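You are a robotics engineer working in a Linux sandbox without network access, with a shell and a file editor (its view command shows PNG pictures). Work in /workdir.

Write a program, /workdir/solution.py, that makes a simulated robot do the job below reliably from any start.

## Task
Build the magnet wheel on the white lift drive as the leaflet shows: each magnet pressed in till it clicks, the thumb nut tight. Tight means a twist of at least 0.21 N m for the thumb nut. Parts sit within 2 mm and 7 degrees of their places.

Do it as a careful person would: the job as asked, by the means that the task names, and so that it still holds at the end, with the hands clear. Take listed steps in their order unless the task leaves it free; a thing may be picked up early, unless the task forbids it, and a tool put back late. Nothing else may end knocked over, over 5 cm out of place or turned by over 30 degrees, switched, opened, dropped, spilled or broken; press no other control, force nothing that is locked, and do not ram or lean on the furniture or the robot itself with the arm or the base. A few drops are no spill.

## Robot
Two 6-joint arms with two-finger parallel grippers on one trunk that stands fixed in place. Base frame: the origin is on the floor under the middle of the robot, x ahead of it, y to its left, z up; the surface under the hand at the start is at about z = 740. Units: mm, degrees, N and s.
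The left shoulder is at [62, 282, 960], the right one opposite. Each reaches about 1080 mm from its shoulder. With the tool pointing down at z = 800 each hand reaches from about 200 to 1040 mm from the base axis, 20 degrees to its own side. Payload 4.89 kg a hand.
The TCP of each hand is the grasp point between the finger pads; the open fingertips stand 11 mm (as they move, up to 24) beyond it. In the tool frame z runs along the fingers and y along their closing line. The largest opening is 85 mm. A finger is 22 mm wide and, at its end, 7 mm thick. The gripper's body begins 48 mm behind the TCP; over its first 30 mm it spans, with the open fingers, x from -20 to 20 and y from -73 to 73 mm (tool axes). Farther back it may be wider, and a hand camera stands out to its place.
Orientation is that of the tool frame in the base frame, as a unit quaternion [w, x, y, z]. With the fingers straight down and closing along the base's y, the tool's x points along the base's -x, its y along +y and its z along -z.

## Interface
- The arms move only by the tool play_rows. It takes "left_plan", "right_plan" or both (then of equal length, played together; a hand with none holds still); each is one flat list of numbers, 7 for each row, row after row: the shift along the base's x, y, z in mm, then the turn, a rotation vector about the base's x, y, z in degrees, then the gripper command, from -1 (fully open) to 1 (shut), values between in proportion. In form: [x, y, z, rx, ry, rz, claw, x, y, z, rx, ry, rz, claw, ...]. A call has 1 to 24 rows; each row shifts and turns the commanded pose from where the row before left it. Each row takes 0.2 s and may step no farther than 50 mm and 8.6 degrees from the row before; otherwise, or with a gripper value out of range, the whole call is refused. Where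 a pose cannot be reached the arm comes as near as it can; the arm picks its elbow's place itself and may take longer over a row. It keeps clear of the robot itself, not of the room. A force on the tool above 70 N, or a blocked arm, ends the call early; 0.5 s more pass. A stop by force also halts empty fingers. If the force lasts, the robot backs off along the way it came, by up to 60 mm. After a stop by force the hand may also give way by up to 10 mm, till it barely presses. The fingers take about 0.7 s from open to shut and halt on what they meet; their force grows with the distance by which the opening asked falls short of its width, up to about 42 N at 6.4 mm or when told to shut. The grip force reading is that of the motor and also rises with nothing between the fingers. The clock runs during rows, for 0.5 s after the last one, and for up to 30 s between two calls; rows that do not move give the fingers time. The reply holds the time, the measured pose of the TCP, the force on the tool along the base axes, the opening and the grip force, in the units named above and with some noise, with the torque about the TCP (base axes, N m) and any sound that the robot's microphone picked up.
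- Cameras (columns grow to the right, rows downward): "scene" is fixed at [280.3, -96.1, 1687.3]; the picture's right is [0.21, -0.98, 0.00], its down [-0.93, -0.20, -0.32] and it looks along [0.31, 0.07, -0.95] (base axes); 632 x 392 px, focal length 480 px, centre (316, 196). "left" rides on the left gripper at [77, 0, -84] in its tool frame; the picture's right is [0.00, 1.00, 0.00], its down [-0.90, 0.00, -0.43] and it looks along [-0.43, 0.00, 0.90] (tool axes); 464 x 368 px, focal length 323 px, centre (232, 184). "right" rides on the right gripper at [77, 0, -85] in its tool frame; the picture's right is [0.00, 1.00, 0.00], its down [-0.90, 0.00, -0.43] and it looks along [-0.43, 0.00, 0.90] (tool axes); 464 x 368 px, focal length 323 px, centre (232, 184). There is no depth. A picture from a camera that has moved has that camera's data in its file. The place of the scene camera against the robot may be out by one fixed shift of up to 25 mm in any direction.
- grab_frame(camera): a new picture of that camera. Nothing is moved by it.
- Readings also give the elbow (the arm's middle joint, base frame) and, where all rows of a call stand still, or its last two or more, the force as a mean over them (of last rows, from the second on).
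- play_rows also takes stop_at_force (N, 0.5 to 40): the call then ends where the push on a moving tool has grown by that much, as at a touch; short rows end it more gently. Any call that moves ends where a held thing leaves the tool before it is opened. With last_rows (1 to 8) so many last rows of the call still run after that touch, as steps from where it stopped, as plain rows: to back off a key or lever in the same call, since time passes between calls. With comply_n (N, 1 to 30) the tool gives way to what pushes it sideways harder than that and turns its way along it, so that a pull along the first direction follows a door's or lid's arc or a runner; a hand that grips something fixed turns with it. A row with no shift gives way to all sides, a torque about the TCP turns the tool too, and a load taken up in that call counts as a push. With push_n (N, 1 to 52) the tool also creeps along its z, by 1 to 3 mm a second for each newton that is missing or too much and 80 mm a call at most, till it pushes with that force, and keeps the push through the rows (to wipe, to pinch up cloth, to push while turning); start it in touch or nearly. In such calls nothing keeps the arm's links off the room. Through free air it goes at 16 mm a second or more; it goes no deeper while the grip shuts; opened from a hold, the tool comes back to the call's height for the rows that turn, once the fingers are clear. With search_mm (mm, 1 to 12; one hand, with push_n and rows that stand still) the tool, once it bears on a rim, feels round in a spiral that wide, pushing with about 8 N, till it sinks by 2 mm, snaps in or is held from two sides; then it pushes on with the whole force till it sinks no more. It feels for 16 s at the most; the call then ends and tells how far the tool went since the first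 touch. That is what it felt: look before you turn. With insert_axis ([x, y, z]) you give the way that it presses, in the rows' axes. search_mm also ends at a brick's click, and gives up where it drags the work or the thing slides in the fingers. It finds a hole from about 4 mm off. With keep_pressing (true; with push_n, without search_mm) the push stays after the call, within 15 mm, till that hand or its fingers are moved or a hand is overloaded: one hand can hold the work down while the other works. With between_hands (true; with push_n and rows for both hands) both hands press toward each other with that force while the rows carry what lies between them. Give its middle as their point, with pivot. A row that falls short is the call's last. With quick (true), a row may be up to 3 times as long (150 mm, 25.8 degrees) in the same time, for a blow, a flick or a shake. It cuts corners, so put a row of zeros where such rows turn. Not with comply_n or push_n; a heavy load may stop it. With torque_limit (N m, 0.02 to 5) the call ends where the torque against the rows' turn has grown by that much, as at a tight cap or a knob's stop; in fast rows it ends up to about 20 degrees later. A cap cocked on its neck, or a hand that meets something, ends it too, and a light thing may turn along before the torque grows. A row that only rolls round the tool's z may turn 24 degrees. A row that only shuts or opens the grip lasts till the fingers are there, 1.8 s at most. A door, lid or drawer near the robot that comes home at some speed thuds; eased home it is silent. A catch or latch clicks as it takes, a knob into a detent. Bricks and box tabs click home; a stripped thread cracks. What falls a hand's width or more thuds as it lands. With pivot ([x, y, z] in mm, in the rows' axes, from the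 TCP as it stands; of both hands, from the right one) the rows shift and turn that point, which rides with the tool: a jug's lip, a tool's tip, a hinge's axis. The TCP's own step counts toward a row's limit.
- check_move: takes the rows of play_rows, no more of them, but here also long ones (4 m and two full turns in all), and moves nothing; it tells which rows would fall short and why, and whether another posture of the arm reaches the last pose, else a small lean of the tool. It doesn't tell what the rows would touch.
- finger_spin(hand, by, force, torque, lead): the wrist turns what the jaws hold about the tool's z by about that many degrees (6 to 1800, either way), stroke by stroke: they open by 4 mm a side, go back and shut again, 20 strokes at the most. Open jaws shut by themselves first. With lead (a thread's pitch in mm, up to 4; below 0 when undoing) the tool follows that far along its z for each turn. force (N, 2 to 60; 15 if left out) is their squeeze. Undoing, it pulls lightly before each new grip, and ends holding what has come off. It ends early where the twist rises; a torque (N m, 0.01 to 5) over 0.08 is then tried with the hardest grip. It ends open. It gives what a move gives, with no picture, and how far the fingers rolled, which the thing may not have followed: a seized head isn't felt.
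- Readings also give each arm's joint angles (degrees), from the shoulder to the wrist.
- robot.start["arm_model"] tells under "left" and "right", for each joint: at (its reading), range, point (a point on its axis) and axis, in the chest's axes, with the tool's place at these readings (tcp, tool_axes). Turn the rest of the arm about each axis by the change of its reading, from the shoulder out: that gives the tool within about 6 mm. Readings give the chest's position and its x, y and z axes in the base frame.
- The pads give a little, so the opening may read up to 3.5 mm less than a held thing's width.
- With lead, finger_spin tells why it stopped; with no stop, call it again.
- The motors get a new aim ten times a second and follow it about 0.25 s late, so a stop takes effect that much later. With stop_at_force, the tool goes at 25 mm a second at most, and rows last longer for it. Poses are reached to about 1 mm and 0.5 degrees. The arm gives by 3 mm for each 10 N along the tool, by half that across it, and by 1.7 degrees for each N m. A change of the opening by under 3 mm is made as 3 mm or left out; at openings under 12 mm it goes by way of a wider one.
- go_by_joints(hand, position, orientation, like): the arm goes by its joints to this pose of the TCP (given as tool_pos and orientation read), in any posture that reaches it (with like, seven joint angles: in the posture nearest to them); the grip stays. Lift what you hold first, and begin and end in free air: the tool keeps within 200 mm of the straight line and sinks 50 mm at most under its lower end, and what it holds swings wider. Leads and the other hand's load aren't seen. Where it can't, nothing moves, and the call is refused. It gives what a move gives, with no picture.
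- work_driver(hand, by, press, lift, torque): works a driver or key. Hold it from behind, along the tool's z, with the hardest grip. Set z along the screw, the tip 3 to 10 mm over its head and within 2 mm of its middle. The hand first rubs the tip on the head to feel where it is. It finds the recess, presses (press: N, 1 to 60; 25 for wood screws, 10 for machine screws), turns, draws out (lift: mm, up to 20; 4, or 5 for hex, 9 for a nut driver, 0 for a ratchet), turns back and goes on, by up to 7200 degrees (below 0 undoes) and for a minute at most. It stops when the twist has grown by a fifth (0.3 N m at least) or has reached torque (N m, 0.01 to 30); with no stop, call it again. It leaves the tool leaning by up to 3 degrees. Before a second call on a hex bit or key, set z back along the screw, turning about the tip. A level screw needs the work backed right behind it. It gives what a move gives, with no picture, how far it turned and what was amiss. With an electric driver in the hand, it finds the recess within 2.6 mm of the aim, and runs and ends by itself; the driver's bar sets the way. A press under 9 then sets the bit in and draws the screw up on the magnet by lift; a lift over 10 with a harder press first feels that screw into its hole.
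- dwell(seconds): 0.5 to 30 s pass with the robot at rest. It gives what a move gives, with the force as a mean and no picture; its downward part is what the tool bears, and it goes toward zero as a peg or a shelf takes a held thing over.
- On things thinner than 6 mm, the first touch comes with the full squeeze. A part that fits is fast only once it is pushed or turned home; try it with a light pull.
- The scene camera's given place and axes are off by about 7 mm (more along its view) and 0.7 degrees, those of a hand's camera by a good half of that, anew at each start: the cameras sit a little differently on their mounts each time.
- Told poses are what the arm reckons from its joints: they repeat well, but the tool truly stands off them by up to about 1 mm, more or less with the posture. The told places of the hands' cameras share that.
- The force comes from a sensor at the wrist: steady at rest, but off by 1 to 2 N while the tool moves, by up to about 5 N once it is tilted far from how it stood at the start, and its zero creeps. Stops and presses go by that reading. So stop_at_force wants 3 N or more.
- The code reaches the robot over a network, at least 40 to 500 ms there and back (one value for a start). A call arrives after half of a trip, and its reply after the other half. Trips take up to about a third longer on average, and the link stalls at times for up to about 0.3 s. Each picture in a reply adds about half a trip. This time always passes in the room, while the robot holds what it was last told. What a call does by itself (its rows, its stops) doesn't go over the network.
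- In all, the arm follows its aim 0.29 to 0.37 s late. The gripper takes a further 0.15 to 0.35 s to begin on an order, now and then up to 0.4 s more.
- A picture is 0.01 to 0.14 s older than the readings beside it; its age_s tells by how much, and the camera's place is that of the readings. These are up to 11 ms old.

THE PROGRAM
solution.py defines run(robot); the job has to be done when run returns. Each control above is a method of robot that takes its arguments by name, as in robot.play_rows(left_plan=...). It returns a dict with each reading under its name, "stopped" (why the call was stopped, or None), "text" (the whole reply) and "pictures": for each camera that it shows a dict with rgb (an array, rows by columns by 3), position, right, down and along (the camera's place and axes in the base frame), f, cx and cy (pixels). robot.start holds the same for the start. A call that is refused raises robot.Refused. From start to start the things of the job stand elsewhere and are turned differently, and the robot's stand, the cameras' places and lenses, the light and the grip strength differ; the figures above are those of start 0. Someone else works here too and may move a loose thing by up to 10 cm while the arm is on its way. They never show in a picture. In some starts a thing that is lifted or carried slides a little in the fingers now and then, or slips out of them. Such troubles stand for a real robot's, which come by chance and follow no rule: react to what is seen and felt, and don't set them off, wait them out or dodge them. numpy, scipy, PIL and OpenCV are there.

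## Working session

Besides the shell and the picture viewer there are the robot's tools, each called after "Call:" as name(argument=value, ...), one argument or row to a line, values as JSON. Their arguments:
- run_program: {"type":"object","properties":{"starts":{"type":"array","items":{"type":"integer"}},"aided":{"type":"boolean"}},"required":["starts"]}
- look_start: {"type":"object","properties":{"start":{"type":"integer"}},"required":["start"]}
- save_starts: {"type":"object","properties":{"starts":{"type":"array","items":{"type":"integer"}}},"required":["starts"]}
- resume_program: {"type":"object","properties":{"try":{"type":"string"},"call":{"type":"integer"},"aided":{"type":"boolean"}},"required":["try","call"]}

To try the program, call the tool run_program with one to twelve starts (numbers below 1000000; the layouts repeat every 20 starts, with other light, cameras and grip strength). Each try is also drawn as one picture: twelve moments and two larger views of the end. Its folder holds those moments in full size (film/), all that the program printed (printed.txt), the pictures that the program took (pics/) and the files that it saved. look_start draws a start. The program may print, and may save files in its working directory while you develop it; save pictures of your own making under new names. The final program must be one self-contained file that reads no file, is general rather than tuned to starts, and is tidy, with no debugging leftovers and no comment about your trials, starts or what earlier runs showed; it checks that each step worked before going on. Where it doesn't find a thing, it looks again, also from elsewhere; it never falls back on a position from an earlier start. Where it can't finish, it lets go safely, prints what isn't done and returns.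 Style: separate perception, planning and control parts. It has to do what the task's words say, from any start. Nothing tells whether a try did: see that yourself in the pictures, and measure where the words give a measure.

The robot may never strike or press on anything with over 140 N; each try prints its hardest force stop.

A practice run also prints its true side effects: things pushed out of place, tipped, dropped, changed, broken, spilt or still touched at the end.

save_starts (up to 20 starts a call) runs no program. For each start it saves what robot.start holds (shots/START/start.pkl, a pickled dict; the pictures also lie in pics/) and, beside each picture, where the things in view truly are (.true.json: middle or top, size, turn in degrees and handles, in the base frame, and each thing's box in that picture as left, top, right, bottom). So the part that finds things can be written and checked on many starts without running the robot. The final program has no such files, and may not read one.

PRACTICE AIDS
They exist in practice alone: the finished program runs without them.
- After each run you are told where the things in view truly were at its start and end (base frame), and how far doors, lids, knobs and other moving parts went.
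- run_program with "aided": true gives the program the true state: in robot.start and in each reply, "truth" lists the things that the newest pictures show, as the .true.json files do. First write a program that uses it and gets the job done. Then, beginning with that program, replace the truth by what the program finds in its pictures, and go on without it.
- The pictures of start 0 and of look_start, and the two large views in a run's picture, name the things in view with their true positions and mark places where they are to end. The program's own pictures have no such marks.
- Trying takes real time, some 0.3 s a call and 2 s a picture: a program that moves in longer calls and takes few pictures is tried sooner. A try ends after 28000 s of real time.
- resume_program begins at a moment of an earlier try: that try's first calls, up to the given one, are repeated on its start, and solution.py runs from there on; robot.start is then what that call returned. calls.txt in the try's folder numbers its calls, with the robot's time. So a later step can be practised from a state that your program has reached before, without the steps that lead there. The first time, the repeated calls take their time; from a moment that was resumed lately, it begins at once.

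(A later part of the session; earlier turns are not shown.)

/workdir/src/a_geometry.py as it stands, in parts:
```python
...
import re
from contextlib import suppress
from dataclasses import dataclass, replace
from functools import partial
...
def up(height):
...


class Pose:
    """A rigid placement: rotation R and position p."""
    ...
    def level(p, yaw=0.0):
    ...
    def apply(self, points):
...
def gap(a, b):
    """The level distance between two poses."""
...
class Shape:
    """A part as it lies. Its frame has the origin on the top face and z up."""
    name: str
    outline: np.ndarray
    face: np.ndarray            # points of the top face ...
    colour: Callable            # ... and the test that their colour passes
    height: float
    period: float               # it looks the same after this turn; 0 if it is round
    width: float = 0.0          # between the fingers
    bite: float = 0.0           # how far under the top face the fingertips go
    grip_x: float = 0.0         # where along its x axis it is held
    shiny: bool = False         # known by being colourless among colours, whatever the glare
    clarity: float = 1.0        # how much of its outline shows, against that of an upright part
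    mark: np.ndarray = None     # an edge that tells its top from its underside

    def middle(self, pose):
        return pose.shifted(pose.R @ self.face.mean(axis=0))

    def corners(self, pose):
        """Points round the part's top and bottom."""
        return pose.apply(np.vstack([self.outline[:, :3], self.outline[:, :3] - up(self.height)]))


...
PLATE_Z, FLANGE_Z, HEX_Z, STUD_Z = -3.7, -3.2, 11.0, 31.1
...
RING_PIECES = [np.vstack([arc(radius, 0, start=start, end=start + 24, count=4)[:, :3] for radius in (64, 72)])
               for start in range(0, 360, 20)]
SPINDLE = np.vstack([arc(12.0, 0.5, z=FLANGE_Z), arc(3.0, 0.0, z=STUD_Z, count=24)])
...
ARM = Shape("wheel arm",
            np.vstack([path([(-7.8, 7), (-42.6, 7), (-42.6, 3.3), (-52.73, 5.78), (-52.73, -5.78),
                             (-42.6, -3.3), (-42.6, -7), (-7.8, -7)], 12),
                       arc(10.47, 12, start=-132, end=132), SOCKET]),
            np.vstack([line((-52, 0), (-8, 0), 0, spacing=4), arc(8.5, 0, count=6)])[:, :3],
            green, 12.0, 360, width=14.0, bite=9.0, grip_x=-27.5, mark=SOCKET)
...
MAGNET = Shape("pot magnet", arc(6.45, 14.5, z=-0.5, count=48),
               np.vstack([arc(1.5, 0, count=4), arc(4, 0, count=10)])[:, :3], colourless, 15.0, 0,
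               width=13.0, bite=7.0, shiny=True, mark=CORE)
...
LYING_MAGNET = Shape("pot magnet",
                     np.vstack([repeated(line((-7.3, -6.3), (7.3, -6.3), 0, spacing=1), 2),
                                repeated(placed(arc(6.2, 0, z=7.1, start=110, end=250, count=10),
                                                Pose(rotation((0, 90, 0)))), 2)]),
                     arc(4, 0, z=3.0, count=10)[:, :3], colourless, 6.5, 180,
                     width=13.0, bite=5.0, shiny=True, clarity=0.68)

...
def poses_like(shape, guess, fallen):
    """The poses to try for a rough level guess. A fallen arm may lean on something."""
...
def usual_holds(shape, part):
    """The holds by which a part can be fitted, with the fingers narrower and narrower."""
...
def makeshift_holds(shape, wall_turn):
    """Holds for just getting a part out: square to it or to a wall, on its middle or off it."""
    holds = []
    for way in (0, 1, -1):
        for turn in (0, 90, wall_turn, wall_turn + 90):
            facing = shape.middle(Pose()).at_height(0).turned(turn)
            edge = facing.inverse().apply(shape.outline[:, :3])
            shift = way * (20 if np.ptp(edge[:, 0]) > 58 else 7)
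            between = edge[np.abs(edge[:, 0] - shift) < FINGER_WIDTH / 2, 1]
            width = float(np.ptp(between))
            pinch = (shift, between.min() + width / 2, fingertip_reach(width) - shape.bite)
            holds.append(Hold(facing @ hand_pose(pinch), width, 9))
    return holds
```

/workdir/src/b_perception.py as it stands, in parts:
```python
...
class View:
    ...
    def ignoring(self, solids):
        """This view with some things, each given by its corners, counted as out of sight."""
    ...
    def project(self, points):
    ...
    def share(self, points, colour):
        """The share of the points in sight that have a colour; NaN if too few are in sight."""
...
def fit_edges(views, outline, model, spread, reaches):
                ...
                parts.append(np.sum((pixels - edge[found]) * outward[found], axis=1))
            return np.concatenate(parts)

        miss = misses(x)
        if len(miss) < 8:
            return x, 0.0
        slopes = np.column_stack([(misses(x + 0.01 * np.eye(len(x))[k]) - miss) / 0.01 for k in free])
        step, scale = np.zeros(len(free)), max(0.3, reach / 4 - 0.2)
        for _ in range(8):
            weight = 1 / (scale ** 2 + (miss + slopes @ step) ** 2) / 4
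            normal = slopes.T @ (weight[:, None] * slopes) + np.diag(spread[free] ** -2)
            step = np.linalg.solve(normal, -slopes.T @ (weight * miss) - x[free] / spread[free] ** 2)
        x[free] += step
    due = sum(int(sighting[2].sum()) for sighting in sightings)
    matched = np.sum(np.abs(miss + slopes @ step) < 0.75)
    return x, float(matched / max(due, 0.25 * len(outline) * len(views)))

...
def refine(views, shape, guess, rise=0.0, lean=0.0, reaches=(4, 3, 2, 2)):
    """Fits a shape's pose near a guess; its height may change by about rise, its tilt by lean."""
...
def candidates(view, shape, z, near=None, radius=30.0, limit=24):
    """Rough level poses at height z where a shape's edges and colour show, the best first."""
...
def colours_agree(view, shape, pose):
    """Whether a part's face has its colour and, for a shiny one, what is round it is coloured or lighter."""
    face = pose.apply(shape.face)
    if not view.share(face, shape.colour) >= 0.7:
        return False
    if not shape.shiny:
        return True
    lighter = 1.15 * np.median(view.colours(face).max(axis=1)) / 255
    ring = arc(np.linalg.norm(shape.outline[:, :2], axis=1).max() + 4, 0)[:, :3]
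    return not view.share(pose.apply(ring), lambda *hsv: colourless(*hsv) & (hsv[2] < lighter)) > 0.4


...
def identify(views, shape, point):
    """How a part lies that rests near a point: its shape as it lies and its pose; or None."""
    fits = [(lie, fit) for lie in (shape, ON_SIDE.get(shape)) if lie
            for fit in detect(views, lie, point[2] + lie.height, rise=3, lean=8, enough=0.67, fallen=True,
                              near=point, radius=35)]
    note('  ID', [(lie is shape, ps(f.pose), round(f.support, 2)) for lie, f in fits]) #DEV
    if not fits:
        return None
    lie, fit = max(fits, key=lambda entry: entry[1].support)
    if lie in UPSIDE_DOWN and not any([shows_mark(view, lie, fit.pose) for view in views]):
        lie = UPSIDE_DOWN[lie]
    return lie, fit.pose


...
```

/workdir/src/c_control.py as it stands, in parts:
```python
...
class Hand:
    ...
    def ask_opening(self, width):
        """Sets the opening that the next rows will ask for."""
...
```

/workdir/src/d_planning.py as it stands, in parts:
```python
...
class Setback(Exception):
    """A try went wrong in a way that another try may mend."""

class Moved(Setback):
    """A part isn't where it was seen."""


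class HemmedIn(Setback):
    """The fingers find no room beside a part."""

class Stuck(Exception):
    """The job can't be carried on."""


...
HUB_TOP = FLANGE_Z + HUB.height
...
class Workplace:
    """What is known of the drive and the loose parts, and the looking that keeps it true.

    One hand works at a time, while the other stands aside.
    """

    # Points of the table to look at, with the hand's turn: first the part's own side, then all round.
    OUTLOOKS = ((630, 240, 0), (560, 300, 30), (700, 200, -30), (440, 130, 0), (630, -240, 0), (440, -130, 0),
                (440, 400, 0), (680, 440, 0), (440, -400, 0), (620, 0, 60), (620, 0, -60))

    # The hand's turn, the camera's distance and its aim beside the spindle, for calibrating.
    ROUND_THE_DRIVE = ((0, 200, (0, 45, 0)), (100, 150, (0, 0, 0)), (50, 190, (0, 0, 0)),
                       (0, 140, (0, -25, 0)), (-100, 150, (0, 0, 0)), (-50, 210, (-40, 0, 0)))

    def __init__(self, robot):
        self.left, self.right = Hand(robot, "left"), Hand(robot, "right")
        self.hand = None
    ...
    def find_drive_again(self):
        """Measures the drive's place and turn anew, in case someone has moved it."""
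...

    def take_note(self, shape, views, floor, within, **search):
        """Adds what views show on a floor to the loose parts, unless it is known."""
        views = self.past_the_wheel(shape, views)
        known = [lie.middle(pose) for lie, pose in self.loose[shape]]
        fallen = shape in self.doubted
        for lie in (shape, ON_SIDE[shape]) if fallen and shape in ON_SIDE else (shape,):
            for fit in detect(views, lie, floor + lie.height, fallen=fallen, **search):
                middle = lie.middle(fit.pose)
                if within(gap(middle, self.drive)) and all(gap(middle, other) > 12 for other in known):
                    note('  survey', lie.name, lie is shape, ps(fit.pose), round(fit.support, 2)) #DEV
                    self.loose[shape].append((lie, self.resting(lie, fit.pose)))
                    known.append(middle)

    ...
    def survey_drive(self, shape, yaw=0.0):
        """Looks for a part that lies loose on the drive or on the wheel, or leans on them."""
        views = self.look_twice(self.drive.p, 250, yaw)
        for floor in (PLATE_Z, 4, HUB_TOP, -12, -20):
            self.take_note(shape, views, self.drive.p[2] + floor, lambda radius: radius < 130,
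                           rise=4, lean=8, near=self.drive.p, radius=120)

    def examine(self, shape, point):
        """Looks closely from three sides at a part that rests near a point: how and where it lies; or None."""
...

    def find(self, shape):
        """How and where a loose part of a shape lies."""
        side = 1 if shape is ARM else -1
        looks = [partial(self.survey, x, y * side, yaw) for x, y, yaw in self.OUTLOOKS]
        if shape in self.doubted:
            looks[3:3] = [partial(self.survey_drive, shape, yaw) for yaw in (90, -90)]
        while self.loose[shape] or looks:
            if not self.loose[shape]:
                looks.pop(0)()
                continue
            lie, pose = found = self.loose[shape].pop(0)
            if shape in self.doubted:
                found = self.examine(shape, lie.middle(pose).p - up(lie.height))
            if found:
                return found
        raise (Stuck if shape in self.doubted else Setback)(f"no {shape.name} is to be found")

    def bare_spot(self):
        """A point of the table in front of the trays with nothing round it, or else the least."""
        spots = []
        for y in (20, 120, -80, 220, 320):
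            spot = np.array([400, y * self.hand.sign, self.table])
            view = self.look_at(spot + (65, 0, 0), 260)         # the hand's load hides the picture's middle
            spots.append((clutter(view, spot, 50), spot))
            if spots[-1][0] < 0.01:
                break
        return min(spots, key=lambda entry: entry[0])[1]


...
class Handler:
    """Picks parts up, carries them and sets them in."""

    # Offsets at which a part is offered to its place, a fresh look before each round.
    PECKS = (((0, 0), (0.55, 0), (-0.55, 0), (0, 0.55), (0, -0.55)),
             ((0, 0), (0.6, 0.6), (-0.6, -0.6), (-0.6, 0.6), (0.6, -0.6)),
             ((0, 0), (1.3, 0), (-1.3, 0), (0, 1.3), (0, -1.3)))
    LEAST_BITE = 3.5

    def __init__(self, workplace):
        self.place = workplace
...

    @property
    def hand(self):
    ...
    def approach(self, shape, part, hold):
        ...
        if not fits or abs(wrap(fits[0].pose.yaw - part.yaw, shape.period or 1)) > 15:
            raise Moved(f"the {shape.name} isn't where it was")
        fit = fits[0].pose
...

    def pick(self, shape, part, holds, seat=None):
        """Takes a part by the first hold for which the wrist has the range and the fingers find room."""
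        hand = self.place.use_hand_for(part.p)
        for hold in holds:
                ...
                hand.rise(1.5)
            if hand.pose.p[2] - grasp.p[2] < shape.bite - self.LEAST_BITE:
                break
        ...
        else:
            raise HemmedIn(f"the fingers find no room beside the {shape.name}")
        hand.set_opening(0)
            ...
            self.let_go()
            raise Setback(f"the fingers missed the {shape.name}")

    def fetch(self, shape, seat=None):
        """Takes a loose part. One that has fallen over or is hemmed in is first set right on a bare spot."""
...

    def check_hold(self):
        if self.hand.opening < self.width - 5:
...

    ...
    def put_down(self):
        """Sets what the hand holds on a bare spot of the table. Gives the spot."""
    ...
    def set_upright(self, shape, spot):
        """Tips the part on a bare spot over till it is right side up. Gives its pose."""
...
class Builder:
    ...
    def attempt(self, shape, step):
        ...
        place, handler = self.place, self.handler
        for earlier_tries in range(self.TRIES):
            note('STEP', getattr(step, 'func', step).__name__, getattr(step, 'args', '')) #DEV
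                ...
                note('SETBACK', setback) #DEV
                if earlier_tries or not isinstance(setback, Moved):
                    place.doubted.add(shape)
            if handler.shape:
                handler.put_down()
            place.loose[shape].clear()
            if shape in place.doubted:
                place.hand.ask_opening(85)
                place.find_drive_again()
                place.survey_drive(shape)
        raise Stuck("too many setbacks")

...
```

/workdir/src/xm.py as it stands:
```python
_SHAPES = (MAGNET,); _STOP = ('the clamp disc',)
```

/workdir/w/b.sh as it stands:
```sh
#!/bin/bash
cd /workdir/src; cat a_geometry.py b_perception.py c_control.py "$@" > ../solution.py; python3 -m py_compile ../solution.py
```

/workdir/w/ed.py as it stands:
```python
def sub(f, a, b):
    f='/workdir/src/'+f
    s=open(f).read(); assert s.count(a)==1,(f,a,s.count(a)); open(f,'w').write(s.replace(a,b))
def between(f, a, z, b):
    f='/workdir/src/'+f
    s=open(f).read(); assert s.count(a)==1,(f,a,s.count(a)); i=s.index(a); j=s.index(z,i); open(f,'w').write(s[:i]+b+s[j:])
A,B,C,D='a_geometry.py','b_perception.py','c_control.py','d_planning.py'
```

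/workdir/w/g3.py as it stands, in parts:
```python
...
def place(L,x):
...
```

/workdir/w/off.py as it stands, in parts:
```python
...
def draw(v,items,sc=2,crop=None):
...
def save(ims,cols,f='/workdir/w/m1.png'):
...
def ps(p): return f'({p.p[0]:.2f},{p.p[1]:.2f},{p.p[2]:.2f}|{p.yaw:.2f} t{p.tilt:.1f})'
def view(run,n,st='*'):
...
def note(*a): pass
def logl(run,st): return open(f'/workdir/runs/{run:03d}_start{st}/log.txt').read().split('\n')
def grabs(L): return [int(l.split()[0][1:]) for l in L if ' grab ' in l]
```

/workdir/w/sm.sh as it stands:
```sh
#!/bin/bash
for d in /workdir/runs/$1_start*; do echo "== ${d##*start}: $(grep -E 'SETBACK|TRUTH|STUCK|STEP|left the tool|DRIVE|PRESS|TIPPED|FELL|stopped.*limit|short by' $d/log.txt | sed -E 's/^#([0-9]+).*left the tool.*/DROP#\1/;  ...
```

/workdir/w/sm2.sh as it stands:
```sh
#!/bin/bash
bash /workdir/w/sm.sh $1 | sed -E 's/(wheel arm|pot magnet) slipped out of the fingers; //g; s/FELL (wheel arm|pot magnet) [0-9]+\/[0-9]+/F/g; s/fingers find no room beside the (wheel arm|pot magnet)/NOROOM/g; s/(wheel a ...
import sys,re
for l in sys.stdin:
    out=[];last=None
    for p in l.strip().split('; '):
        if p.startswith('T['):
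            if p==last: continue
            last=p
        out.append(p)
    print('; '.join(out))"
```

View /workdir/w/m1.png

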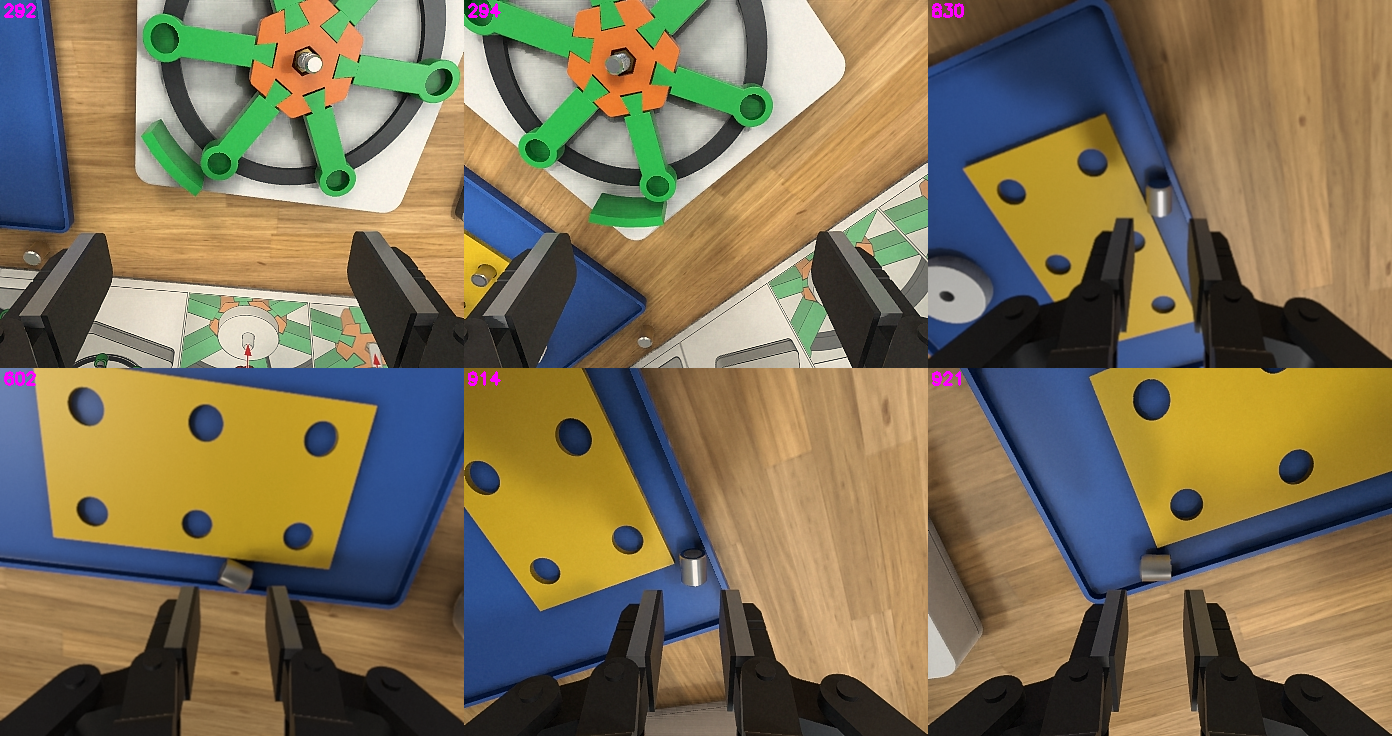

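```bash
cd /workdir; python3 - <<'E'
exec(open('/workdir/w/ed.py').read())
between(D,'class Moved(Setback):','class Stuck','''class NotTaken(Setback):
    """A part isn't where it was seen, or the fingers find no room beside it."""


''')
sub(D,'''    OUTLOOKS = ((630, 240, 0), (560, 300, 30), (700, 200, -30), (440, 130, 0), (630, -240, 0), (440, -130, 0),
                (440, 400, 0), (680, 440, 0), (440, -400, 0), (620, 0, 60), (620, 0, -60))''','''    OUTLOOKS = ((630, 240, 0), (650, 220, 10), (560, 300, 30), (720, 170, -30), (440, 130, 0), (630, -240, 0),
                (440, -130, 0), (440, 400, 0), (680, 440, 0), (440, -400, 0), (620, 0, 60), (620, 0, -60))''')
sub(D,"for floor in (PLATE_Z, 4, HUB_TOP, -12, -20):","for floor in (PLATE_Z, 4, HUB_TOP, *((-12, -20) if shape is ARM else ())):")
between(D,'    def find(self, shape):','    def bare_spot','''    def search(self, shape):
        """Yields how and where loose parts of a shape lie, looking from one place after another."""
        side = 1 if shape is ARM else -1
        looks = [partial(self.survey, x, y * side, yaw) for x, y, yaw in self.OUTLOOKS]
        if shape in self.doubted:
            looks[4:4] = [partial(self.survey_drive, shape, yaw) for yaw in (90, -90)]
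        while self.loose[shape] or looks:
            if not self.loose[shape]:
                looks.pop(0)()
                continue
            lie, pose = found = self.loose[shape].pop(0)
            if shape in self.doubted:
                found = self.examine(shape, lie.middle(pose).p - up(lie.height))
            if found:
                yield found

''')
sub(D,'raise Moved(','raise NotTaken(')
sub(D,'raise HemmedIn(','raise NotTaken(')
between(D,'    def fetch(self, shape, seat=None):','    def check_hold','''    def take(self, shape, lie, part, seat):
        """Takes a part for fitting. One that has fallen over or is hemmed in is first set right on a bare spot."""
        if lie is not shape or part.tilt > 8 or not self.pick(shape, part, usual_holds(shape, part), seat):
            if not self.pick(lie, part, makeshift_holds(lie, self.place.drive.yaw - part.yaw)):
                return False
            part = self.set_upright(shape, self.put_down())
            return self.pick(shape, part, usual_holds(shape, part), seat)
        return True

    def fetch(self, shape, seat=None):
        for lie, part in self.place.search(shape):
            try:
                if self.take(shape, lie, part, seat):
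                    return
                note('SETBACK no room', ps(part)) #DEV
            except Moved as moved:
                print(f"Looking again: {moved}.")
                note('SETBACK', moved) #DEV
        raise Setback(f"no {shape.name} is to be had")

''')
sub(D,'''class NotTaken(Setback):
    """A part isn't where it was seen, or the fingers find no room beside it."""''','''class Moved(Setback):
    """A part isn't where it was seen."""''')
sub(D,'''raise NotTaken(f"the {shape.name} isn't''','''raise Moved(f"the {shape.name} isn't''')
sub(D,'''            raise NotTaken(f"the fingers find no room beside the {shape.name}")''','''            return False''')
sub(D,'''            raise Setback(f"the fingers missed the {shape.name}")
''','''            raise Setback(f"the fingers missed the {shape.name}")
        return True
''')
sub(D,'''"""Takes a part by the first hold for which the wrist has the range and the fingers find room."""''','''"""Takes a part by the first hold for which the fingers find room. Tells whether there was one."""''')
sub(A,"from contextlib import suppress\n","")
sub(D,"< shape.bite - self.LEAST_BITE:","< shape.bite - shape.least_bite:")
sub(D,"    LEAST_BITE = 3.5\n","")
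sub(A,'''    grip_x: float = 0.0 ''','''    least_bite: float = 3.5     # and how far they must
    grip_x: float = 0.0 ''')
sub(A,"width=13.0, bite=5.0, shiny=True, clarity=0.68)","width=13.0, bite=5.0, least_bite=0.0, shiny=True, clarity=0.68)")
sub(A,"for turn in (0, 90, wall_turn, wall_turn + 90):","for turn in (0, 90, wall_turn, wall_turn + 90) if shape.period == 360 else (90, 0, wall_turn, wall_turn + 90):")
sub(D,"for earlier_tries in range","for _ in range")
sub(D,'''                if earlier_tries or not isinstance(setback, Moved):
                    place.doubted.add(shape)
''','')
sub(D,'''            if shape in place.doubted:
                place.hand.ask_opening(85)
                place.find_drive_again()
                place.survey_drive(shape)
''','''            place.doubted.add(shape)
            place.hand.ask_opening(85)
            place.find_drive_again()
            place.survey_drive(shape)
''')
E
cd w; cat > r8.py <<'E'
exec(open('/workdir/w/off.py').read())
ims=[]
def last_survey(L,key):
    i=[j for j,l in enumerate(L) if l.startswith('TRUTH') and key in l][0]; return grabs(L[:i])[-2:]
for st,key,lie,p,yaw,dr in ((4,'649.0',MAGNET,(649,29,800.5),0,(663.5,75)),(1,'669.0',LYING_MAGNET,(669,114,776.5),194,(698,74)),(4,'682.0',LYING_MAGNET,(682,38,776.5),-36,(663.5,75))):
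    L=logl(26,st); vs=[view(26,n,st) for n in last_survey(L,key)]
    d=Pose(p=(*dr,773.7)); vs=[v.ignoring([d.apply(c) for c in (SPINDLE[:,:3],*RING_PIECES)]) for v in vs]
    f=max((refine(vs,lie,g,4,8) for g in poses_like(lie,Pose.level(p,yaw),True)),key=lambda f:f.support)
    print(st,ps(f.pose),f.support,[(colours_agree(v,lie,f.pose),v.share(f.pose.apply(lie.face),colourless)) for v in vs])
    c=candidates(vs[0],lie,p[2],near=d.p,radius=120,limit=200); print('  rank',[k for k,g in enumerate(c) if gap(g,f.pose)<5],len(c))
    for v in vs:
        u=v.project(f.pose.p[None])[0].astype(int); ims.append(draw(v,[(lie.outline,f.pose)],sc=4,crop=(u[0]-28,u[1]-28,u[0]+28,u[1]+28)))
save(ims,6)
E
python3 r8.py
```

```text
4 (648.25,28.38,802.25|-0.00 t0.0) 0.8387096774193549 [(True, 1.0), (True, 1.0)]
  rank [] 36
1 (669.24,113.80,776.77|-163.69 t0.0) 0.44565217391304346 [(False, 1.0), (False, 1.0)]
  rank [8] 80
4 (682.83,36.89,774.25|-36.57 t0.0) 0.6413043478260869 [(True, 0.9), (True, 1.0)]
  rank [7, 47] 69
```

View /workdir/w/m1.png

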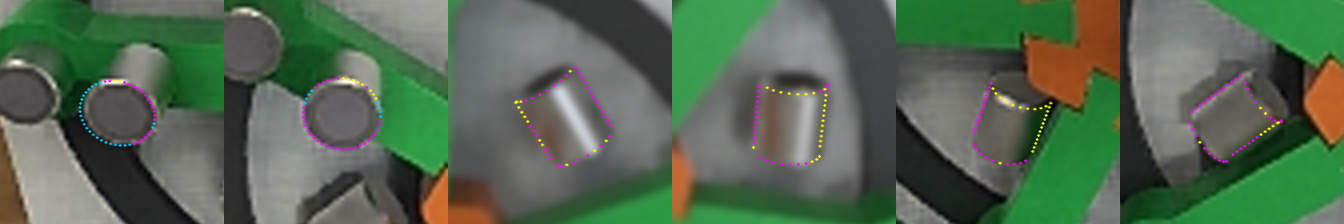

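```bash
cd /workdir; python3 - <<'E'
exec(open('/workdir/w/ed.py').read())
sub(A,'''    holds = []
    for way in (0, 1, -1):
        for turn in (0, 90, wall_turn, wall_turn + 90) if shape.period == 360 else (90, 0, wall_turn, wall_turn + 90):
''','''    first = 90 if shape is LYING_MAGNET else 0      # its flat ends need less depth than its round side
    holds = []
    for way in (0, 1, -1):
        for turn in (first, 90 - first, wall_turn, wall_turn + 90):
''')
E
w/b.sh d_planning.py dev.py x10.py xm.py; sed -i 's/^_SHAPES.*/&/' src/xm.py
```

```text
(no output)
```

Call:
run_program(
  starts=[3,6,10,13],
  aided=true,
)

```text
start 3: the program ran to its end; ended at 2777 s after 1164 calls; force stops 0; side effects: none; picture: runs/027_start3/film.png
truly, at the start (base frame, mm): lift drive middle [631.0, 67.0, 772.0], turned -98.0 degrees; wheel hub middle [708.0, -131.0, 751.0], turned -82.0 degrees; wheel arm middle [593.0, 362.0, 750.0], turned -86.0 degrees; wheel arm middle [593.0, 258.0, 750.0], turned 84.0 degrees; wheel arm middle [655.0, 362.0, 750.0], turned -96.0 degrees; wheel arm middle [655.0, 258.0, 750.0], turned 95.0 degrees; wheel arm middle [717.0, 362.0, 750.0], turned -82.0 degrees; wheel arm middle [717.0, 258.0, 750.0], turned 88.0 degrees; clamp disc middle [700.0, -207.0, 749.0], turned -96.0 degrees; pot magnet middle [593.0, -138.0, 751.0], turned 84.0 degrees; pot magnet middle [587.0, -188.0, 751.0], turned 84.0 degrees; pot magnet middle [582.0, -238.0, 751.0], turned 84.0 degrees; pot magnet middle [638.0, -144.0, 751.0], turned 84.0 degrees; pot magnet middle [633.0, -193.0, 751.0], turned 84.0 degrees; pot magnet middle [627.0, -243.0, 751.0], turned 84.0 degrees; thumb nut middle [692.0, -274.0, 751.0],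 turned 84.0 degrees
truly, at the end (base frame, mm): lift drive middle [631.0, 67.0, 772.0], turned -98.0 degrees; wheel hub middle [637.0, 66.0, 778.0], turned -98.0 degrees; wheel arm middle [675.0, 36.0, 780.0], turned -38.0 degrees; wheel arm middle [631.0, 19.0, 780.0], turned -98.0 degrees; wheel arm middle [600.0, 95.0, 780.0], turned 142.0 degrees; wheel arm middle [681.0, 84.0, 780.0], turned 21.0 degrees; wheel arm middle [594.0, 48.0, 780.0], turned -157.0 degrees; wheel arm middle [644.0, 113.0, 780.0], turned 82.0 degrees; clamp disc middle [700.0, -207.0, 749.0], turned -96.0 degrees; pot magnet middle [627.0, -2.0, 787.0], turned -16.0 degrees; pot magnet middle [692.0, 23.0, 787.0], turned 17.0 degrees; pot magnet middle [647.0, 134.0, 787.0], turned 166.0 degrees; pot magnet middle [701.0, 91.0, 787.0], turned 106.0 degrees; pot magnet middle [583.0, 108.0, 787.0], turned -141.0 degrees; thumb nut middle [692.0, -274.0, 751.0], turned 84.0 degrees; yellow t-shirt middle [724.0, -458.0, 776.0], its own corners (two of the hem, then the upper outer ends) [[720.0, -379.0, 745.0], [728.0, -451.0, 745.0], [626.0, -507.0, 745.0], [801.0, -403.0, 745.0]], the middle of its top edge [701.0, -542.0, 749.0], 20% lying open
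Setback: the pot magnet slipped out of the fingers.
Setback: the pot magnet slipped out of the fingers.
Setback: the pot magnet slipped out of the fingers.
Setback: the pot magnet slipped out of the fingers.
Setback: the pot magnet slipped out of the fingers.
Setback: no pot magnet is to be had.
Setback: no pot magnet is to be had.
Setback: no pot magnet is to be had.
Setback: no pot magnet is to be had.
Setback: no pot magnet is to be had.
Setback: no pot magnet is to be had.
Stopped: too many setbacks. Not fitted: magnet 6, the clamp disc, the thumb nut.

start 6: the program ran to its end; ended at 2105 s after 931 calls; force stops 0; side effects: none; picture: runs/027_start6/film.png
truly, at the start (base frame, mm): lift drive middle [640.0, 47.0, 772.0], turned -91.0 degrees; wheel hub middle [642.0, -161.0, 751.0], turned -66.0 degrees; wheel arm middle [543.0, 312.0, 750.0], turned -86.0 degrees; wheel arm middle [543.0, 208.0, 750.0], turned 84.0 degrees; wheel arm middle [605.0, 312.0, 750.0], turned -96.0 degrees; wheel arm middle [605.0, 208.0, 750.0], turned 95.0 degrees; wheel arm middle [667.0, 312.0, 750.0], turned -82.0 degrees; wheel arm middle [667.0, 208.0, 750.0], turned 88.0 degrees; clamp disc middle [656.0, -236.0, 749.0], turned -80.0 degrees; pot magnet middle [534.0, -201.0, 751.0], turned 100.0 degrees; pot magnet middle [542.0, -250.0, 751.0], turned 100.0 degrees; pot magnet middle [551.0, -299.0, 751.0], turned 100.0 degrees; pot magnet middle [579.0, -193.0, 751.0], turned 100.0 degrees; pot magnet middle [588.0, -242.0, 751.0], turned 100.0 degrees; pot magnet middle [596.0, -291.0, 751.0], turned 100.0 degrees; thumb nut middle [668.0, -303.0, 751.0], turned 100.0 degrees
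truly, at the end (base frame, mm): lift drive middle [640.0, 47.0, 772.0], turned -91.0 degrees; wheel hub middle [646.0, 47.0, 778.0], turned -91.0 degrees; wheel arm middle [604.0, 23.0, 780.0], turned -151.0 degrees; wheel arm middle [645.0, -1.0, 780.0], turned -91.0 degrees; wheel arm middle [605.0, 71.0, 780.0], turned 149.0 degrees; wheel arm middle [647.0, 94.0, 780.0], turned 89.0 degrees; wheel arm middle [687.0, 23.0, 780.0], turned -30.0 degrees; wheel arm middle [687.0, 70.0, 780.0], turned 30.0 degrees; clamp disc middle [400.0, -20.0, 745.0], turned -80.0 degrees; pot magnet middle [647.0, 115.0, 787.0], turned -171.0 degrees; pot magnet middle [587.0, 82.0, 787.0], turned -177.0 degrees; pot magnet middle [705.0, 81.0, 787.0], turned 136.0 degrees; pot magnet middle [705.0, 13.0, 787.0], turned 71.0 degrees; pot magnet middle [586.0, 13.0, 787.0], turned -32.0 degrees; pot magnet middle [645.0, -22.0, 787.0], turned 10.0 degrees; thumb nut middle [668.0, -303.0, 751.0], turned 100.0 degrees
Setback: the pot magnet slipped out of the fingers.
Setback: the pot magnet slipped out of the fingers.
Setback: the pot magnet slipped out of the fingers.
Setback: the pot magnet slipped out of the fingers.
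Setback: the pot magnet slipped out of the fingers.
Setback: the pot magnet slipped out of the fingers.
Stopped: enough. Not fitted: the clamp disc, the thumb nut.

start 10: the program ran to its end; ended at 3219 s after 1344 calls; force stops 0; side effects: none; picture: runs/027_start10/film.png
truly, at the start (base frame, mm): lift drive middle [569.0, 35.0, 772.0], turned -99.0 degrees; wheel hub middle [656.0, -170.0, 751.0], turned -68.0 degrees; wheel arm middle [543.0, 312.0, 750.0], turned -86.0 degrees; wheel arm middle [543.0, 208.0, 750.0], turned 84.0 degrees; wheel arm middle [605.0, 312.0, 750.0], turned -96.0 degrees; wheel arm middle [605.0, 208.0, 750.0], turned 95.0 degrees; wheel arm middle [667.0, 312.0, 750.0], turned -82.0 degrees; wheel arm middle [667.0, 208.0, 750.0], turned 88.0 degrees; clamp disc middle [667.0, -246.0, 749.0], turned -82.0 degrees; pot magnet middle [546.0, -206.0, 751.0], turned 98.0 degrees; pot magnet middle [554.0, -256.0, 751.0], turned 98.0 degrees; pot magnet middle [561.0, -305.0, 751.0], turned 98.0 degrees; pot magnet middle [592.0, -200.0, 751.0], turned 98.0 degrees; pot magnet middle [599.0, -249.0, 751.0], turned 98.0 degrees; pot magnet middle [606.0, -299.0, 751.0], turned 98.0 degrees; thumb nut middle [677.0, -313.0, 751.0], turned 98.0 degrees
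truly, at the end (base frame, mm): lift drive middle [632.0, 22.0, 772.0], turned -99.0 degrees; wheel hub middle [639.0, 22.0, 778.0], turned -99.0 degrees; wheel arm middle [594.0, 4.0, 780.0], turned -159.0 degrees; wheel arm middle [645.0, 69.0, 780.0], turned 82.0 degrees; wheel arm middle [602.0, 51.0, 780.0], turned 142.0 degrees; wheel arm middle [631.0, -25.0, 780.0], turned -100.0 degrees; wheel arm middle [676.0, -8.0, 780.0], turned -38.0 degrees; wheel arm middle [683.0, 39.0, 780.0], turned 21.0 degrees; clamp disc middle [667.0, -246.0, 749.0], turned -82.0 degrees; pot magnet middle [703.0, 47.0, 787.0], turned 120.0 degrees; pot magnet middle [648.0, 90.0, 787.0], turned -42.0 degrees; pot magnet middle [692.0, -21.0, 787.0], turned 60.0 degrees; pot magnet middle [627.0, -46.0, 787.0], turned -1.0 degrees; pot magnet middle [585.0, 64.0, 787.0], turned 21.0 degrees; pot magnet middle [652.0, -14.0, 777.0], turned 21.0 degrees; thumb nut middle [696.0, -333.0, 751.0], turned 87.0 degrees
Setback: the pot magnet slipped out of the fingers.
Setback: the pot magnet slipped out of the fingers.
Looking again: the pot magnet isn't where it was.
Setback: the pot magnet slipped out of the fingers.
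Setback: the pot magnet slipped out of the fingers.
Setback: the pot magnet slipped out of the fingers.
Setback: no pot magnet is to be had.
Setback: no pot magnet is to be had.
Setback: no pot magnet is to be had.
Setback: no pot magnet is to be had.
Setback: no pot magnet is to be had.
Setback: no pot magnet is to be had.
Stopped: too many setbacks. Not fitted: magnet 6, the clamp disc, the thumb nut.

start 13: the program ran to its end; ended at 2122 s after 855 calls; force stops 0; side effects: none; picture: runs/027_start13/film.png
truly, at the start (base frame, mm): lift drive middle [727.0, 74.0, 772.0], turned -82.0 degrees; wheel hub middle [755.0, -105.0, 751.0], turned -76.0 degrees; wheel arm middle [643.0, 362.0, 750.0], turned -86.0 degrees; wheel arm middle [643.0, 258.0, 750.0], turned 84.0 degrees; wheel arm middle [705.0, 362.0, 750.0], turned -96.0 degrees; wheel arm middle [705.0, 258.0, 750.0], turned 95.0 degrees; wheel arm middle [767.0, 362.0, 750.0], turned -82.0 degrees; wheel arm middle [767.0, 258.0, 750.0], turned 88.0 degrees; clamp disc middle [755.0, -181.0, 749.0], turned -90.0 degrees; pot magnet middle [641.0, -125.0, 751.0], turned 90.0 degrees; pot magnet middle [641.0, -175.0, 751.0], turned 90.0 degrees; pot magnet middle [641.0, -225.0, 751.0], turned 90.0 degrees; pot magnet middle [687.0, -125.0, 751.0], turned 90.0 degrees; pot magnet middle [687.0, -175.0, 751.0], turned 90.0 degrees; pot magnet middle [687.0, -225.0, 751.0], turned 90.0 degrees; thumb nut middle [755.0, -249.0, 751.0], turned 90.0 degrees
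truly, at the end (base frame, mm): lift drive middle [727.0, 74.0, 772.0], turned -82.0 degrees; wheel hub middle [733.0, 75.0, 778.0], turned -84.0 degrees; wheel arm middle [776.0, 57.0, 780.0], turned -22.0 degrees; wheel arm middle [738.0, 29.0, 780.0], turned -83.0 degrees; wheel arm middle [690.0, 94.0, 780.0], turned 157.0 degrees; wheel arm middle [771.0, 103.0, 780.0], turned 37.0 degrees; wheel arm middle [694.0, 47.0, 780.0], turned -145.0 degrees; wheel arm middle [728.0, 122.0, 780.0], turned 96.0 degrees; pot magnet middle [726.0, 143.0, 787.0], turned -174.0 degrees; pot magnet middle [741.0, 8.0, 787.0], turned 7.0 degrees; pot magnet middle [796.0, 49.0, 787.0], turned -19.0 degrees; pot magnet middle [671.0, 103.0, 787.0], turned 75.0 degrees; pot magnet middle [788.0, 116.0, 787.0], turned 127.0 degrees; pot magnet middle [677.0, 35.0, 787.0], turned 136.0 degrees; arm tray middle [705.0, 310.0, 744.0], turned -90.0 degrees; magnet tray middle [706.0, -173.0, 744.0], turned -90.0 degrees
Setback: the pot magnet slipped out of the fingers.
Setback: the pot magnet slipped out of the fingers.
Setback: the pot magnet slipped out of the fingers.
Setback: the pot magnet slipped out of the fingers.
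Setback: the pot magnet slipped out of the fingers.
Setback: the pot magnet slipped out of the fingers.
Stopped: enough. Not fitted: the clamp disc, the thumb nut.
```

```bash
cd /workdir; bash w/sm2.sh 027 | sed 's/no pot magnet is to be had/NONE/g' | cut -c1-800; grep -E "^  (ID|survey)" runs/027_start10/log.txt | sed 's/pot magnet//' | tail -8 | cut -c1-140
```

```text
== 10: [magnet(0)] F; T[([557, -159, 751], -170, 90)]; [magnet(1)] F; T[([557, -159, 751], -170, 90), ([671, -313, 751], 174, 90)]; MOVED; [magnet(2)] F; T[([557, -159, 751], -170, 90), ([671, -313, 751], 174, 90), ([652, -14, 777], 21, 180)]; [magnet(3)] tip; tip; tip; F; T[([557, -159, 751], -170, 90), ([490, -20, 747], -170, 90), ([652, -14, 777], 21, 180)]; tip; tip; tip; [magnet(4)] T[([490, -20, 747], -170, 90), ([652, -14, 777], 21, 180)]; T[([490, -20, 747], -170, 90), ([652, -14, 777], 21, 180)]; tip; F; T[([457, 164, 747], 8, 90), ([652, -14, 777], 21, 180)]; tip; [magnet(5)] T[([652, -14, 777], 21, 180)]; T[([652, -14, 777], 21, 180)]; SETBACK NONE; SETBACK NONE; SETBACK NONE; SETBACK NONE; SETBACK NONE; SETBACK NONE; STUCK too many setbacks;
== 13: [magnet(0)] F; T[([673, -151, 755], 63, 0)]; [magnet(1)] F; T[([673, -151, 755], 63, 0), ([751, -52, 747], -85, 180)]; [magnet(2)] F; T[([751, -52, 747], -85, 180), ([648, -52, 747], -93, 90)]; [magnet(3)] tip; F; T[([751, -52, 747], -85, 180), ([549, 75, 747], 36, 180)]; [magnet(4)] tip; tip; F; T[([472, -54, 747], -164, 90), ([549, 75, 747], 36, 180)]; tip; [magnet(5)] T[([549, 75, 747], 36, 180)]; T[([549, 75, 747], 36, 180)]; tip; tip; F; T[([486, 25, 747], -79, 0)]; [disc] STUCK enough;
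== 3: [magnet(0)] F; T[([585, -56, 747], -88, 90)]; [magnet(1)] F; [magnet(2)] F; T[([650, -55, 747], 164, 90), ([585, -56, 747], -88, 90)]; [magnet(3)] tip; tip; tip; F; T[([585, -56, 747], -88, 90)]; [magnet(4)] tip; tip; tip; F; T[([543, -42, 747], -108, 90)]; tip; [magnet(5)] T[]; T[]; SETBACK NONE; SETBACK NONE; SETBACK NONE; SETBACK NONE; SETBACK NONE; SETBACK NONE; STUCK too many setbacks;
== 6: [magnet(0)] F; T[([765, -207, 747], -18, 90)]; [magnet(1)] F; T[([606, -156, 751], -131, 180), ([765, -207, 747], -18, 90)]; [magnet(2)] F; T[([606, -156, 751], -131, 180), ([578, -233, 755], 106, 0), ([765, -207, 747], -18, 90)]; [magnet(3)] tip; tip; F; T[([485, 53, 747], -35, 180), ([765, -207, 747], -18, 90)]; [magnet(4)] tip; tip; tip; F; T[([485, 53, 747], -35, 180), ([421, 20, 747], 20, 180)]; tip; tip; [magnet(5)] tip; tip; F; T[([527, 4, 747], 53, 90)]; tip; tip; tip; [disc] STUCK enough;
  survey  False (672.64,23.45,780.08|16.48 t0.0) 0.54
  ID []
  survey  False (756.31,17.25,780.13|79.17 t0.0) 0.5
  ID []
  ID []
  survey  False (650.84,-18.74,770.45|80.14 t0.0) 0.5
  ID []
  survey  False (655.67,-11.10,781.85|56.54 t0.0) 0.49
```

```bash
cd /workdir/w; cat > r9.py <<'E'
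exec(open('/workdir/w/off.py').read())
ims=[]
L=logl(27,10); idx=[j for j,l in enumerate(L) if l.startswith('TRUTH') and '652.0' in l]
d=Pose(p=(639,22,773.7))
for i in (idx[0],idx[-2],idx[-3]):
    vs=[view(27,n,10) for n in grabs(L[:i])[-2:]]
    vs=[v.ignoring([d.apply(c) for c in (SPINDLE[:,:3],*RING_PIECES)]) for v in vs]
    g=Pose.level((652,-14,785),0)
    f=refine(vs,MAGNET,g,4,8); f2=refine(vs,replace(MAGNET,shiny=False),g,4,0)
    print(ps(f.pose),round(f.support,2),round(f2.support,2),[(colours_agree(v,MAGNET,f.pose),v.share(f.pose.apply(MAGNET.face),colourless)) for v in vs])
    c=candidates(vs[0],MAGNET,785,near=d.p,radius=120,limit=200); print('  rank',[k for k,q in enumerate(c) if gap(q,g)<5],len(c))
    for v in vs:
        u=v.project(g.p[None])[0].astype(int); ims.append(draw(v,[],sc=4,crop=(u[0]-28,u[1]-28,u[0]+28,u[1]+28)))
save(ims,6)
E
python3 r9.py
```

```text
(652.42,-14.62,783.90|-0.00 t0.0) 0.69 0.8 [(False, 1.0), (False, 1.0)]
  rank [2] 41
(652.19,-14.95,783.00|-0.00 t0.0) 0.7 0.91 [(False, 1.0), (False, 1.0)]
  rank [1] 38
(652.37,-13.66,783.05|-0.00 t0.0) 0.64 0.64 [(False, 1.0), (False, 1.0)]
  rank [0] 43
```

View /workdir/w/m1.png

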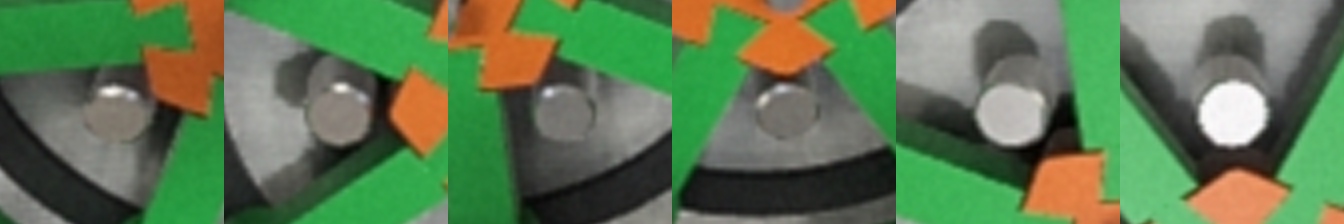

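```bash
cd /workdir; cat > w/final.sh <<'E'
#!/bin/bash
cd /workdir/src; cat a_geometry.py b_perception.py c_control.py d_planning.py | grep -v '#DEV$' > ../solution.py
cd ..; python3 - <<'P'
import re,ast
s=open('solution.py').read()
s=re.sub(r'\n{4,}','\n\n\n',s).rstrip('\n')+'\n'
open('solution.py','w').write(s)
t=ast.parse(s)
for i,l in enumerate(s.split('\n'),1):
    if len(l)>120 or l!=l.rstrip(): print('LONG/WS',i,len(l))
names=[n.name for n in ast.walk(t) if isinstance(n,(ast.FunctionDef,ast.ClassDef))]+[n.id for n in ast.walk(t) if isinstance(n,ast.Name) and isinstance(n.ctx,ast.Store)]+[a.asname or a.name for n in ast.walk(t) if isinstance(n,(ast.Import,ast.ImportFrom)) for a in n.names]+[n.attr for n in ast.walk(t) if isinstance(n,ast.Attribute) and isinstance(n.ctx,ast.Store)]
print('unused:',sorted({n for n in names if len(re.findall(r'\b'+n+r'\b',s))<2}))
print(len(s.split('\n')),'lines', 'note(' in s.replace('take_note(',''))
P
E
chmod +x w/final.sh; sed -i 's/not any(\[shows_mark(view, lie, fit.pose) for view in views\])/not any(shows_mark(view, lie, fit.pose) for view in views)/' src/b_perception.py; w/final.sh; sed -n '/^# Planning: knowing/,/^# Planning: the leaflet/p' solution.py | sed -n '1,20p;150,345p'
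```

```text
unused: ['__matmul__']
1399 lines False
# Planning: knowing where things are
# ======================================================================================

class Setback(Exception):
    """A try went wrong in a way that another try may mend."""


class Moved(Setback):
    """A part isn't where it was seen."""


class Stuck(Exception):
    """The job can't be carried on."""


PARTS = (HUB, ARM, MAGNET, DISC, NUT)
HUB_TOP = FLANGE_Z + HUB.height
DISC_TOP = HUB_TOP + DISC.height
CARRY = 76.0                    # the TCP's height over the ring when it carries a part

    def track_drive(self, view):
        """Follows small shifts of the drive. Tells whether it is still about where it was."""
        fit = refine([view], RING, self.drive, reaches=(6, 4, 3, 2))
        if fit.support > 0.35:
            self.drive = fit.pose
        return fit.support > 0.35

    def track_hub(self, view):
        """Follows the hub, which has a few degrees of play on its hex."""
        fit = max((refine([view], HUB, (self.drive @ self.hub).turned(turn)) for turn in (0, -3, 3)),
                  key=lambda fit: fit.support)
        if fit.support > 0.5 and gap(fit.pose, self.drive) < 1.5:
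            self.hub = self.drive.inverse() @ fit.pose

    # ---- loose parts

    def resting(self, shape, pose):
        """A measured pose made exact where the part plainly lies flat on the table, a tray or the drive."""
        height = pose.p[2] - shape.height - self.table
        floor = 0.0 if height < 1.5 else TRAY_FLOOR if height < 15 else RING_HEIGHT + PLATE_Z
        if pose.tilt > 4 or abs(height - floor) > 3:
            return pose
        return Pose.level(pose.p, pose.yaw).at_height(self.table + floor + shape.height)

    def past_the_wheel(self, shape, views):
        """Views in which neither the drive nor the fitted parts can be taken for a loose part of a shape."""
        solids = [shape.corners(self.drive @ pose) for kind, pose in self.fitted if kind is shape]
        if shape is MAGNET:
            solids += [self.drive.apply(corners) for corners in (SPINDLE[:, :3], *RING_PIECES)]
        return [view.ignoring(solids) for view in views]

    def take_note(self, shape, views, floor, within, **search):
        """Adds what views show on a floor to the loose parts, unless it is known."""
        views = self.past_the_wheel(shape, views)
        known = [lie.middle(pose) for lie, pose in self.loose[shape]]
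        fallen = shape in self.doubted
        for lie in (shape, ON_SIDE[shape]) if fallen and shape in ON_SIDE else (shape,):
            for fit in detect(views, lie, floor + lie.height, fallen=fallen, **search):
                middle = lie.middle(fit.pose)
                if within(gap(middle, self.drive)) and all(gap(middle, other) > 12 for other in known):
                    self.loose[shape].append((lie, self.resting(lie, fit.pose)))
                    known.append(middle)

    def survey(self, x, y, yaw):
        views = self.look_twice(np.array([x, y, self.table]), 300, yaw)
        for shape in PARTS:
            self.take_note(shape, views, self.table + TRAY_FLOOR / 2, lambda radius: radius > 85, rise=3, lean=4)

    def survey_drive(self, shape, yaw=0.0):
        """Looks for a part that lies loose on the drive or on the wheel, or leans on them."""
        views = self.look_twice(self.drive.p, 250, yaw)
        for floor in (PLATE_Z, 4, HUB_TOP, *((-12, -20) if shape is ARM else ())):
            self.take_note(shape, views, self.drive.p[2] + floor, lambda radius: radius < 130,
                           rise=4, lean=8, near=self.drive.p, radius=120)

    def examine(self, shape, point):
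        """Looks closely from three sides at a part that rests near a point: how and where it lies; or None."""
        self.use_hand_for(point).ask_opening(85)
        views = [self.look_at(point, 210, yaw) for yaw in (0, -50, 50)]
        found = identify(self.past_the_wheel(shape, views), shape, point)
        return found and (found[0], self.resting(*found))

    def search(self, shape):
        """Yields how and where loose parts of a shape lie, looking from one place after another."""
        side = 1 if shape is ARM else -1
        looks = [partial(self.survey, x, y * side, yaw) for x, y, yaw in self.OUTLOOKS]
        if shape in self.doubted:
            looks[4:4] = [partial(self.survey_drive, shape, yaw) for yaw in (90, -90)]
        while self.loose[shape] or looks:
            if not self.loose[shape]:
                looks.pop(0)()
                continue
            lie, pose = found = self.loose[shape].pop(0)
            if shape in self.doubted:
                found = self.examine(shape, lie.middle(pose).p - up(lie.height))
            if found:
                yield found

    def bare_spot(self):
        """A point of the table in front of the trays with nothing round it, or else the least."""
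        spots = []
        for y in (20, 120, -80, 220, 320):
            spot = np.array([400, y * self.hand.sign, self.table])
            view = self.look_at(spot + (65, 0, 0), 260)         # the hand's load hides the picture's middle
            spots.append((clutter(view, spot, 50), spot))
            if spots[-1][0] < 0.01:
                break
        return min(spots, key=lambda entry: entry[0])[1]


# ======================================================================================
# Planning: handling parts
# ======================================================================================

class Handler:
    """Picks parts up, carries them and sets them in."""

    # Offsets at which a part is offered to its place, a fresh look before each round.
    PECKS = (((0, 0), (0.55, 0), (-0.55, 0), (0, 0.55), (0, -0.55)),
             ((0, 0), (0.6, 0.6), (-0.6, -0.6), (-0.6, 0.6), (0.6, -0.6)),
             ((0, 0), (1.3, 0), (-1.3, 0), (0, 1.3), (0, -1.3)))

    def __init__(self, workplace):
        self.place = workplace
        self.shape = None           # of the part in the hand
        self.grip = None            # its pose in the hand's axes
        self.width = 0.0            # its width between the pads

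    @property
    def hand(self):
        return self.place.hand

    @property
    def part(self):
        return self.hand.pose @ self.grip

    def approach(self, shape, part, hold):
        """Goes over a part and measures it from there."""
        hover = (part @ hold.pose).shifted(up(40))
        self.hand.ask_opening(hold.width + hold.room)
        self.hand.travel(hover.at_height(max(hover.p[2], self.place.carry)), self.place.carry, rest=0)
        self.hand.go(hover, row_mm=5, rest=1, stop_at_force=6)
        leaning = 2.0 if part.tilt > 0.1 else 0.0
        fits = detect([self.hand.look()], shape, part.p[2], rise=leaning, lean=leaning, enough=0.6,
                      guesses=[part], near=part.p, radius=6)
        if not fits or abs(wrap(fits[0].pose.yaw - part.yaw, shape.period or 1)) > 15:
            raise Moved(f"the {shape.name} isn't where it was")
        fit = fits[0].pose
        return fit.turned(round((part.yaw - fit.yaw) / (shape.period or 1)) * (shape.period or 1))

    def pick(self, shape, part, holds, seat=None):
        """Takes a part by the first hold for which the fingers find room. Tells whether there was one."""
        hand = self.place.use_hand_for(part.p)
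        for hold in holds:
            if not all(hand.can_turn_to(pose @ hold.pose) for pose in (part, seat) if pose):
                hold = replace(hold, pose=hold.pose.turned(180))
            part = self.approach(shape, part, hold)
            grasp = part @ hold.pose
            if not all(hand.go(grasp @ Pose(p=up(-back)), row_mm=4, stop_at_force=6) for back in (shape.bite + 6, 0)):
                hand.rise(1.5)
            if hand.pose.p[2] - grasp.p[2] < shape.bite - shape.least_bite:
                break
            hand.rise(30)
        else:
            return False
        hand.set_opening(0)
        hand.clicked = False
        self.shape, self.grip, self.width = shape, hand.pose.inverse() @ part, hand.opening
        if not shape.width - 3.5 < hand.opening < hold.width + 2:
            self.let_go()
            raise Setback(f"the fingers missed the {shape.name}")
        return True

    def take(self, shape, lie, part, seat):
        """Takes a part for fitting. One that has fallen over or is hemmed in is first set right on a bare spot."""
        if lie is not shape or part.tilt > 8 or not self.pick(shape, part, usual_holds(shape, part), seat):
            if not self.pick(lie, part, makeshift_holds(lie, self.place.drive.yaw - part.yaw)):
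                return False
            part = self.set_upright(shape, self.put_down())
            return self.pick(shape, part, usual_holds(shape, part), seat)
        return True

    def fetch(self, shape, seat=None):
        for lie, part in self.place.search(shape):
            try:
                if self.take(shape, lie, part, seat):
                    return
            except Moved as moved:
                print(f"Looking again: {moved}.")
        raise Setback(f"no {shape.name} is to be had")

    def check_hold(self):
        if self.hand.opening < self.width - 5:
            shape, self.shape = self.shape, None
            raise Setback(f"the {shape.name} slipped out of the fingers")

    def look_at_grip(self):
        """Measures how the part sits in the fingers. Gives the view, for looking past it."""
        self.check_hold()
        view = self.hand.look()
        fit = measure_held(view, self.shape, self.grip)
        if fit.support < 0.55:
            raise Setback(f"the {self.shape.name} slid in the fingers")
        self.grip = fit.pose
        return view.past(self.shape, self.grip)

    def take_aim(self, locate):
        """Brings the part over its seat and measures both from there. Gives the seat.

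        locate() tells where the seat should be, and locate(view) where a picture shows it.
        """
        place = self.place
        for _ in range(4):
            seat = locate()
            arrived = self.hand.travel((seat @ self.grip.inverse()).at_height(place.carry), place.carry, rest=2)
            self.check_hold()
```

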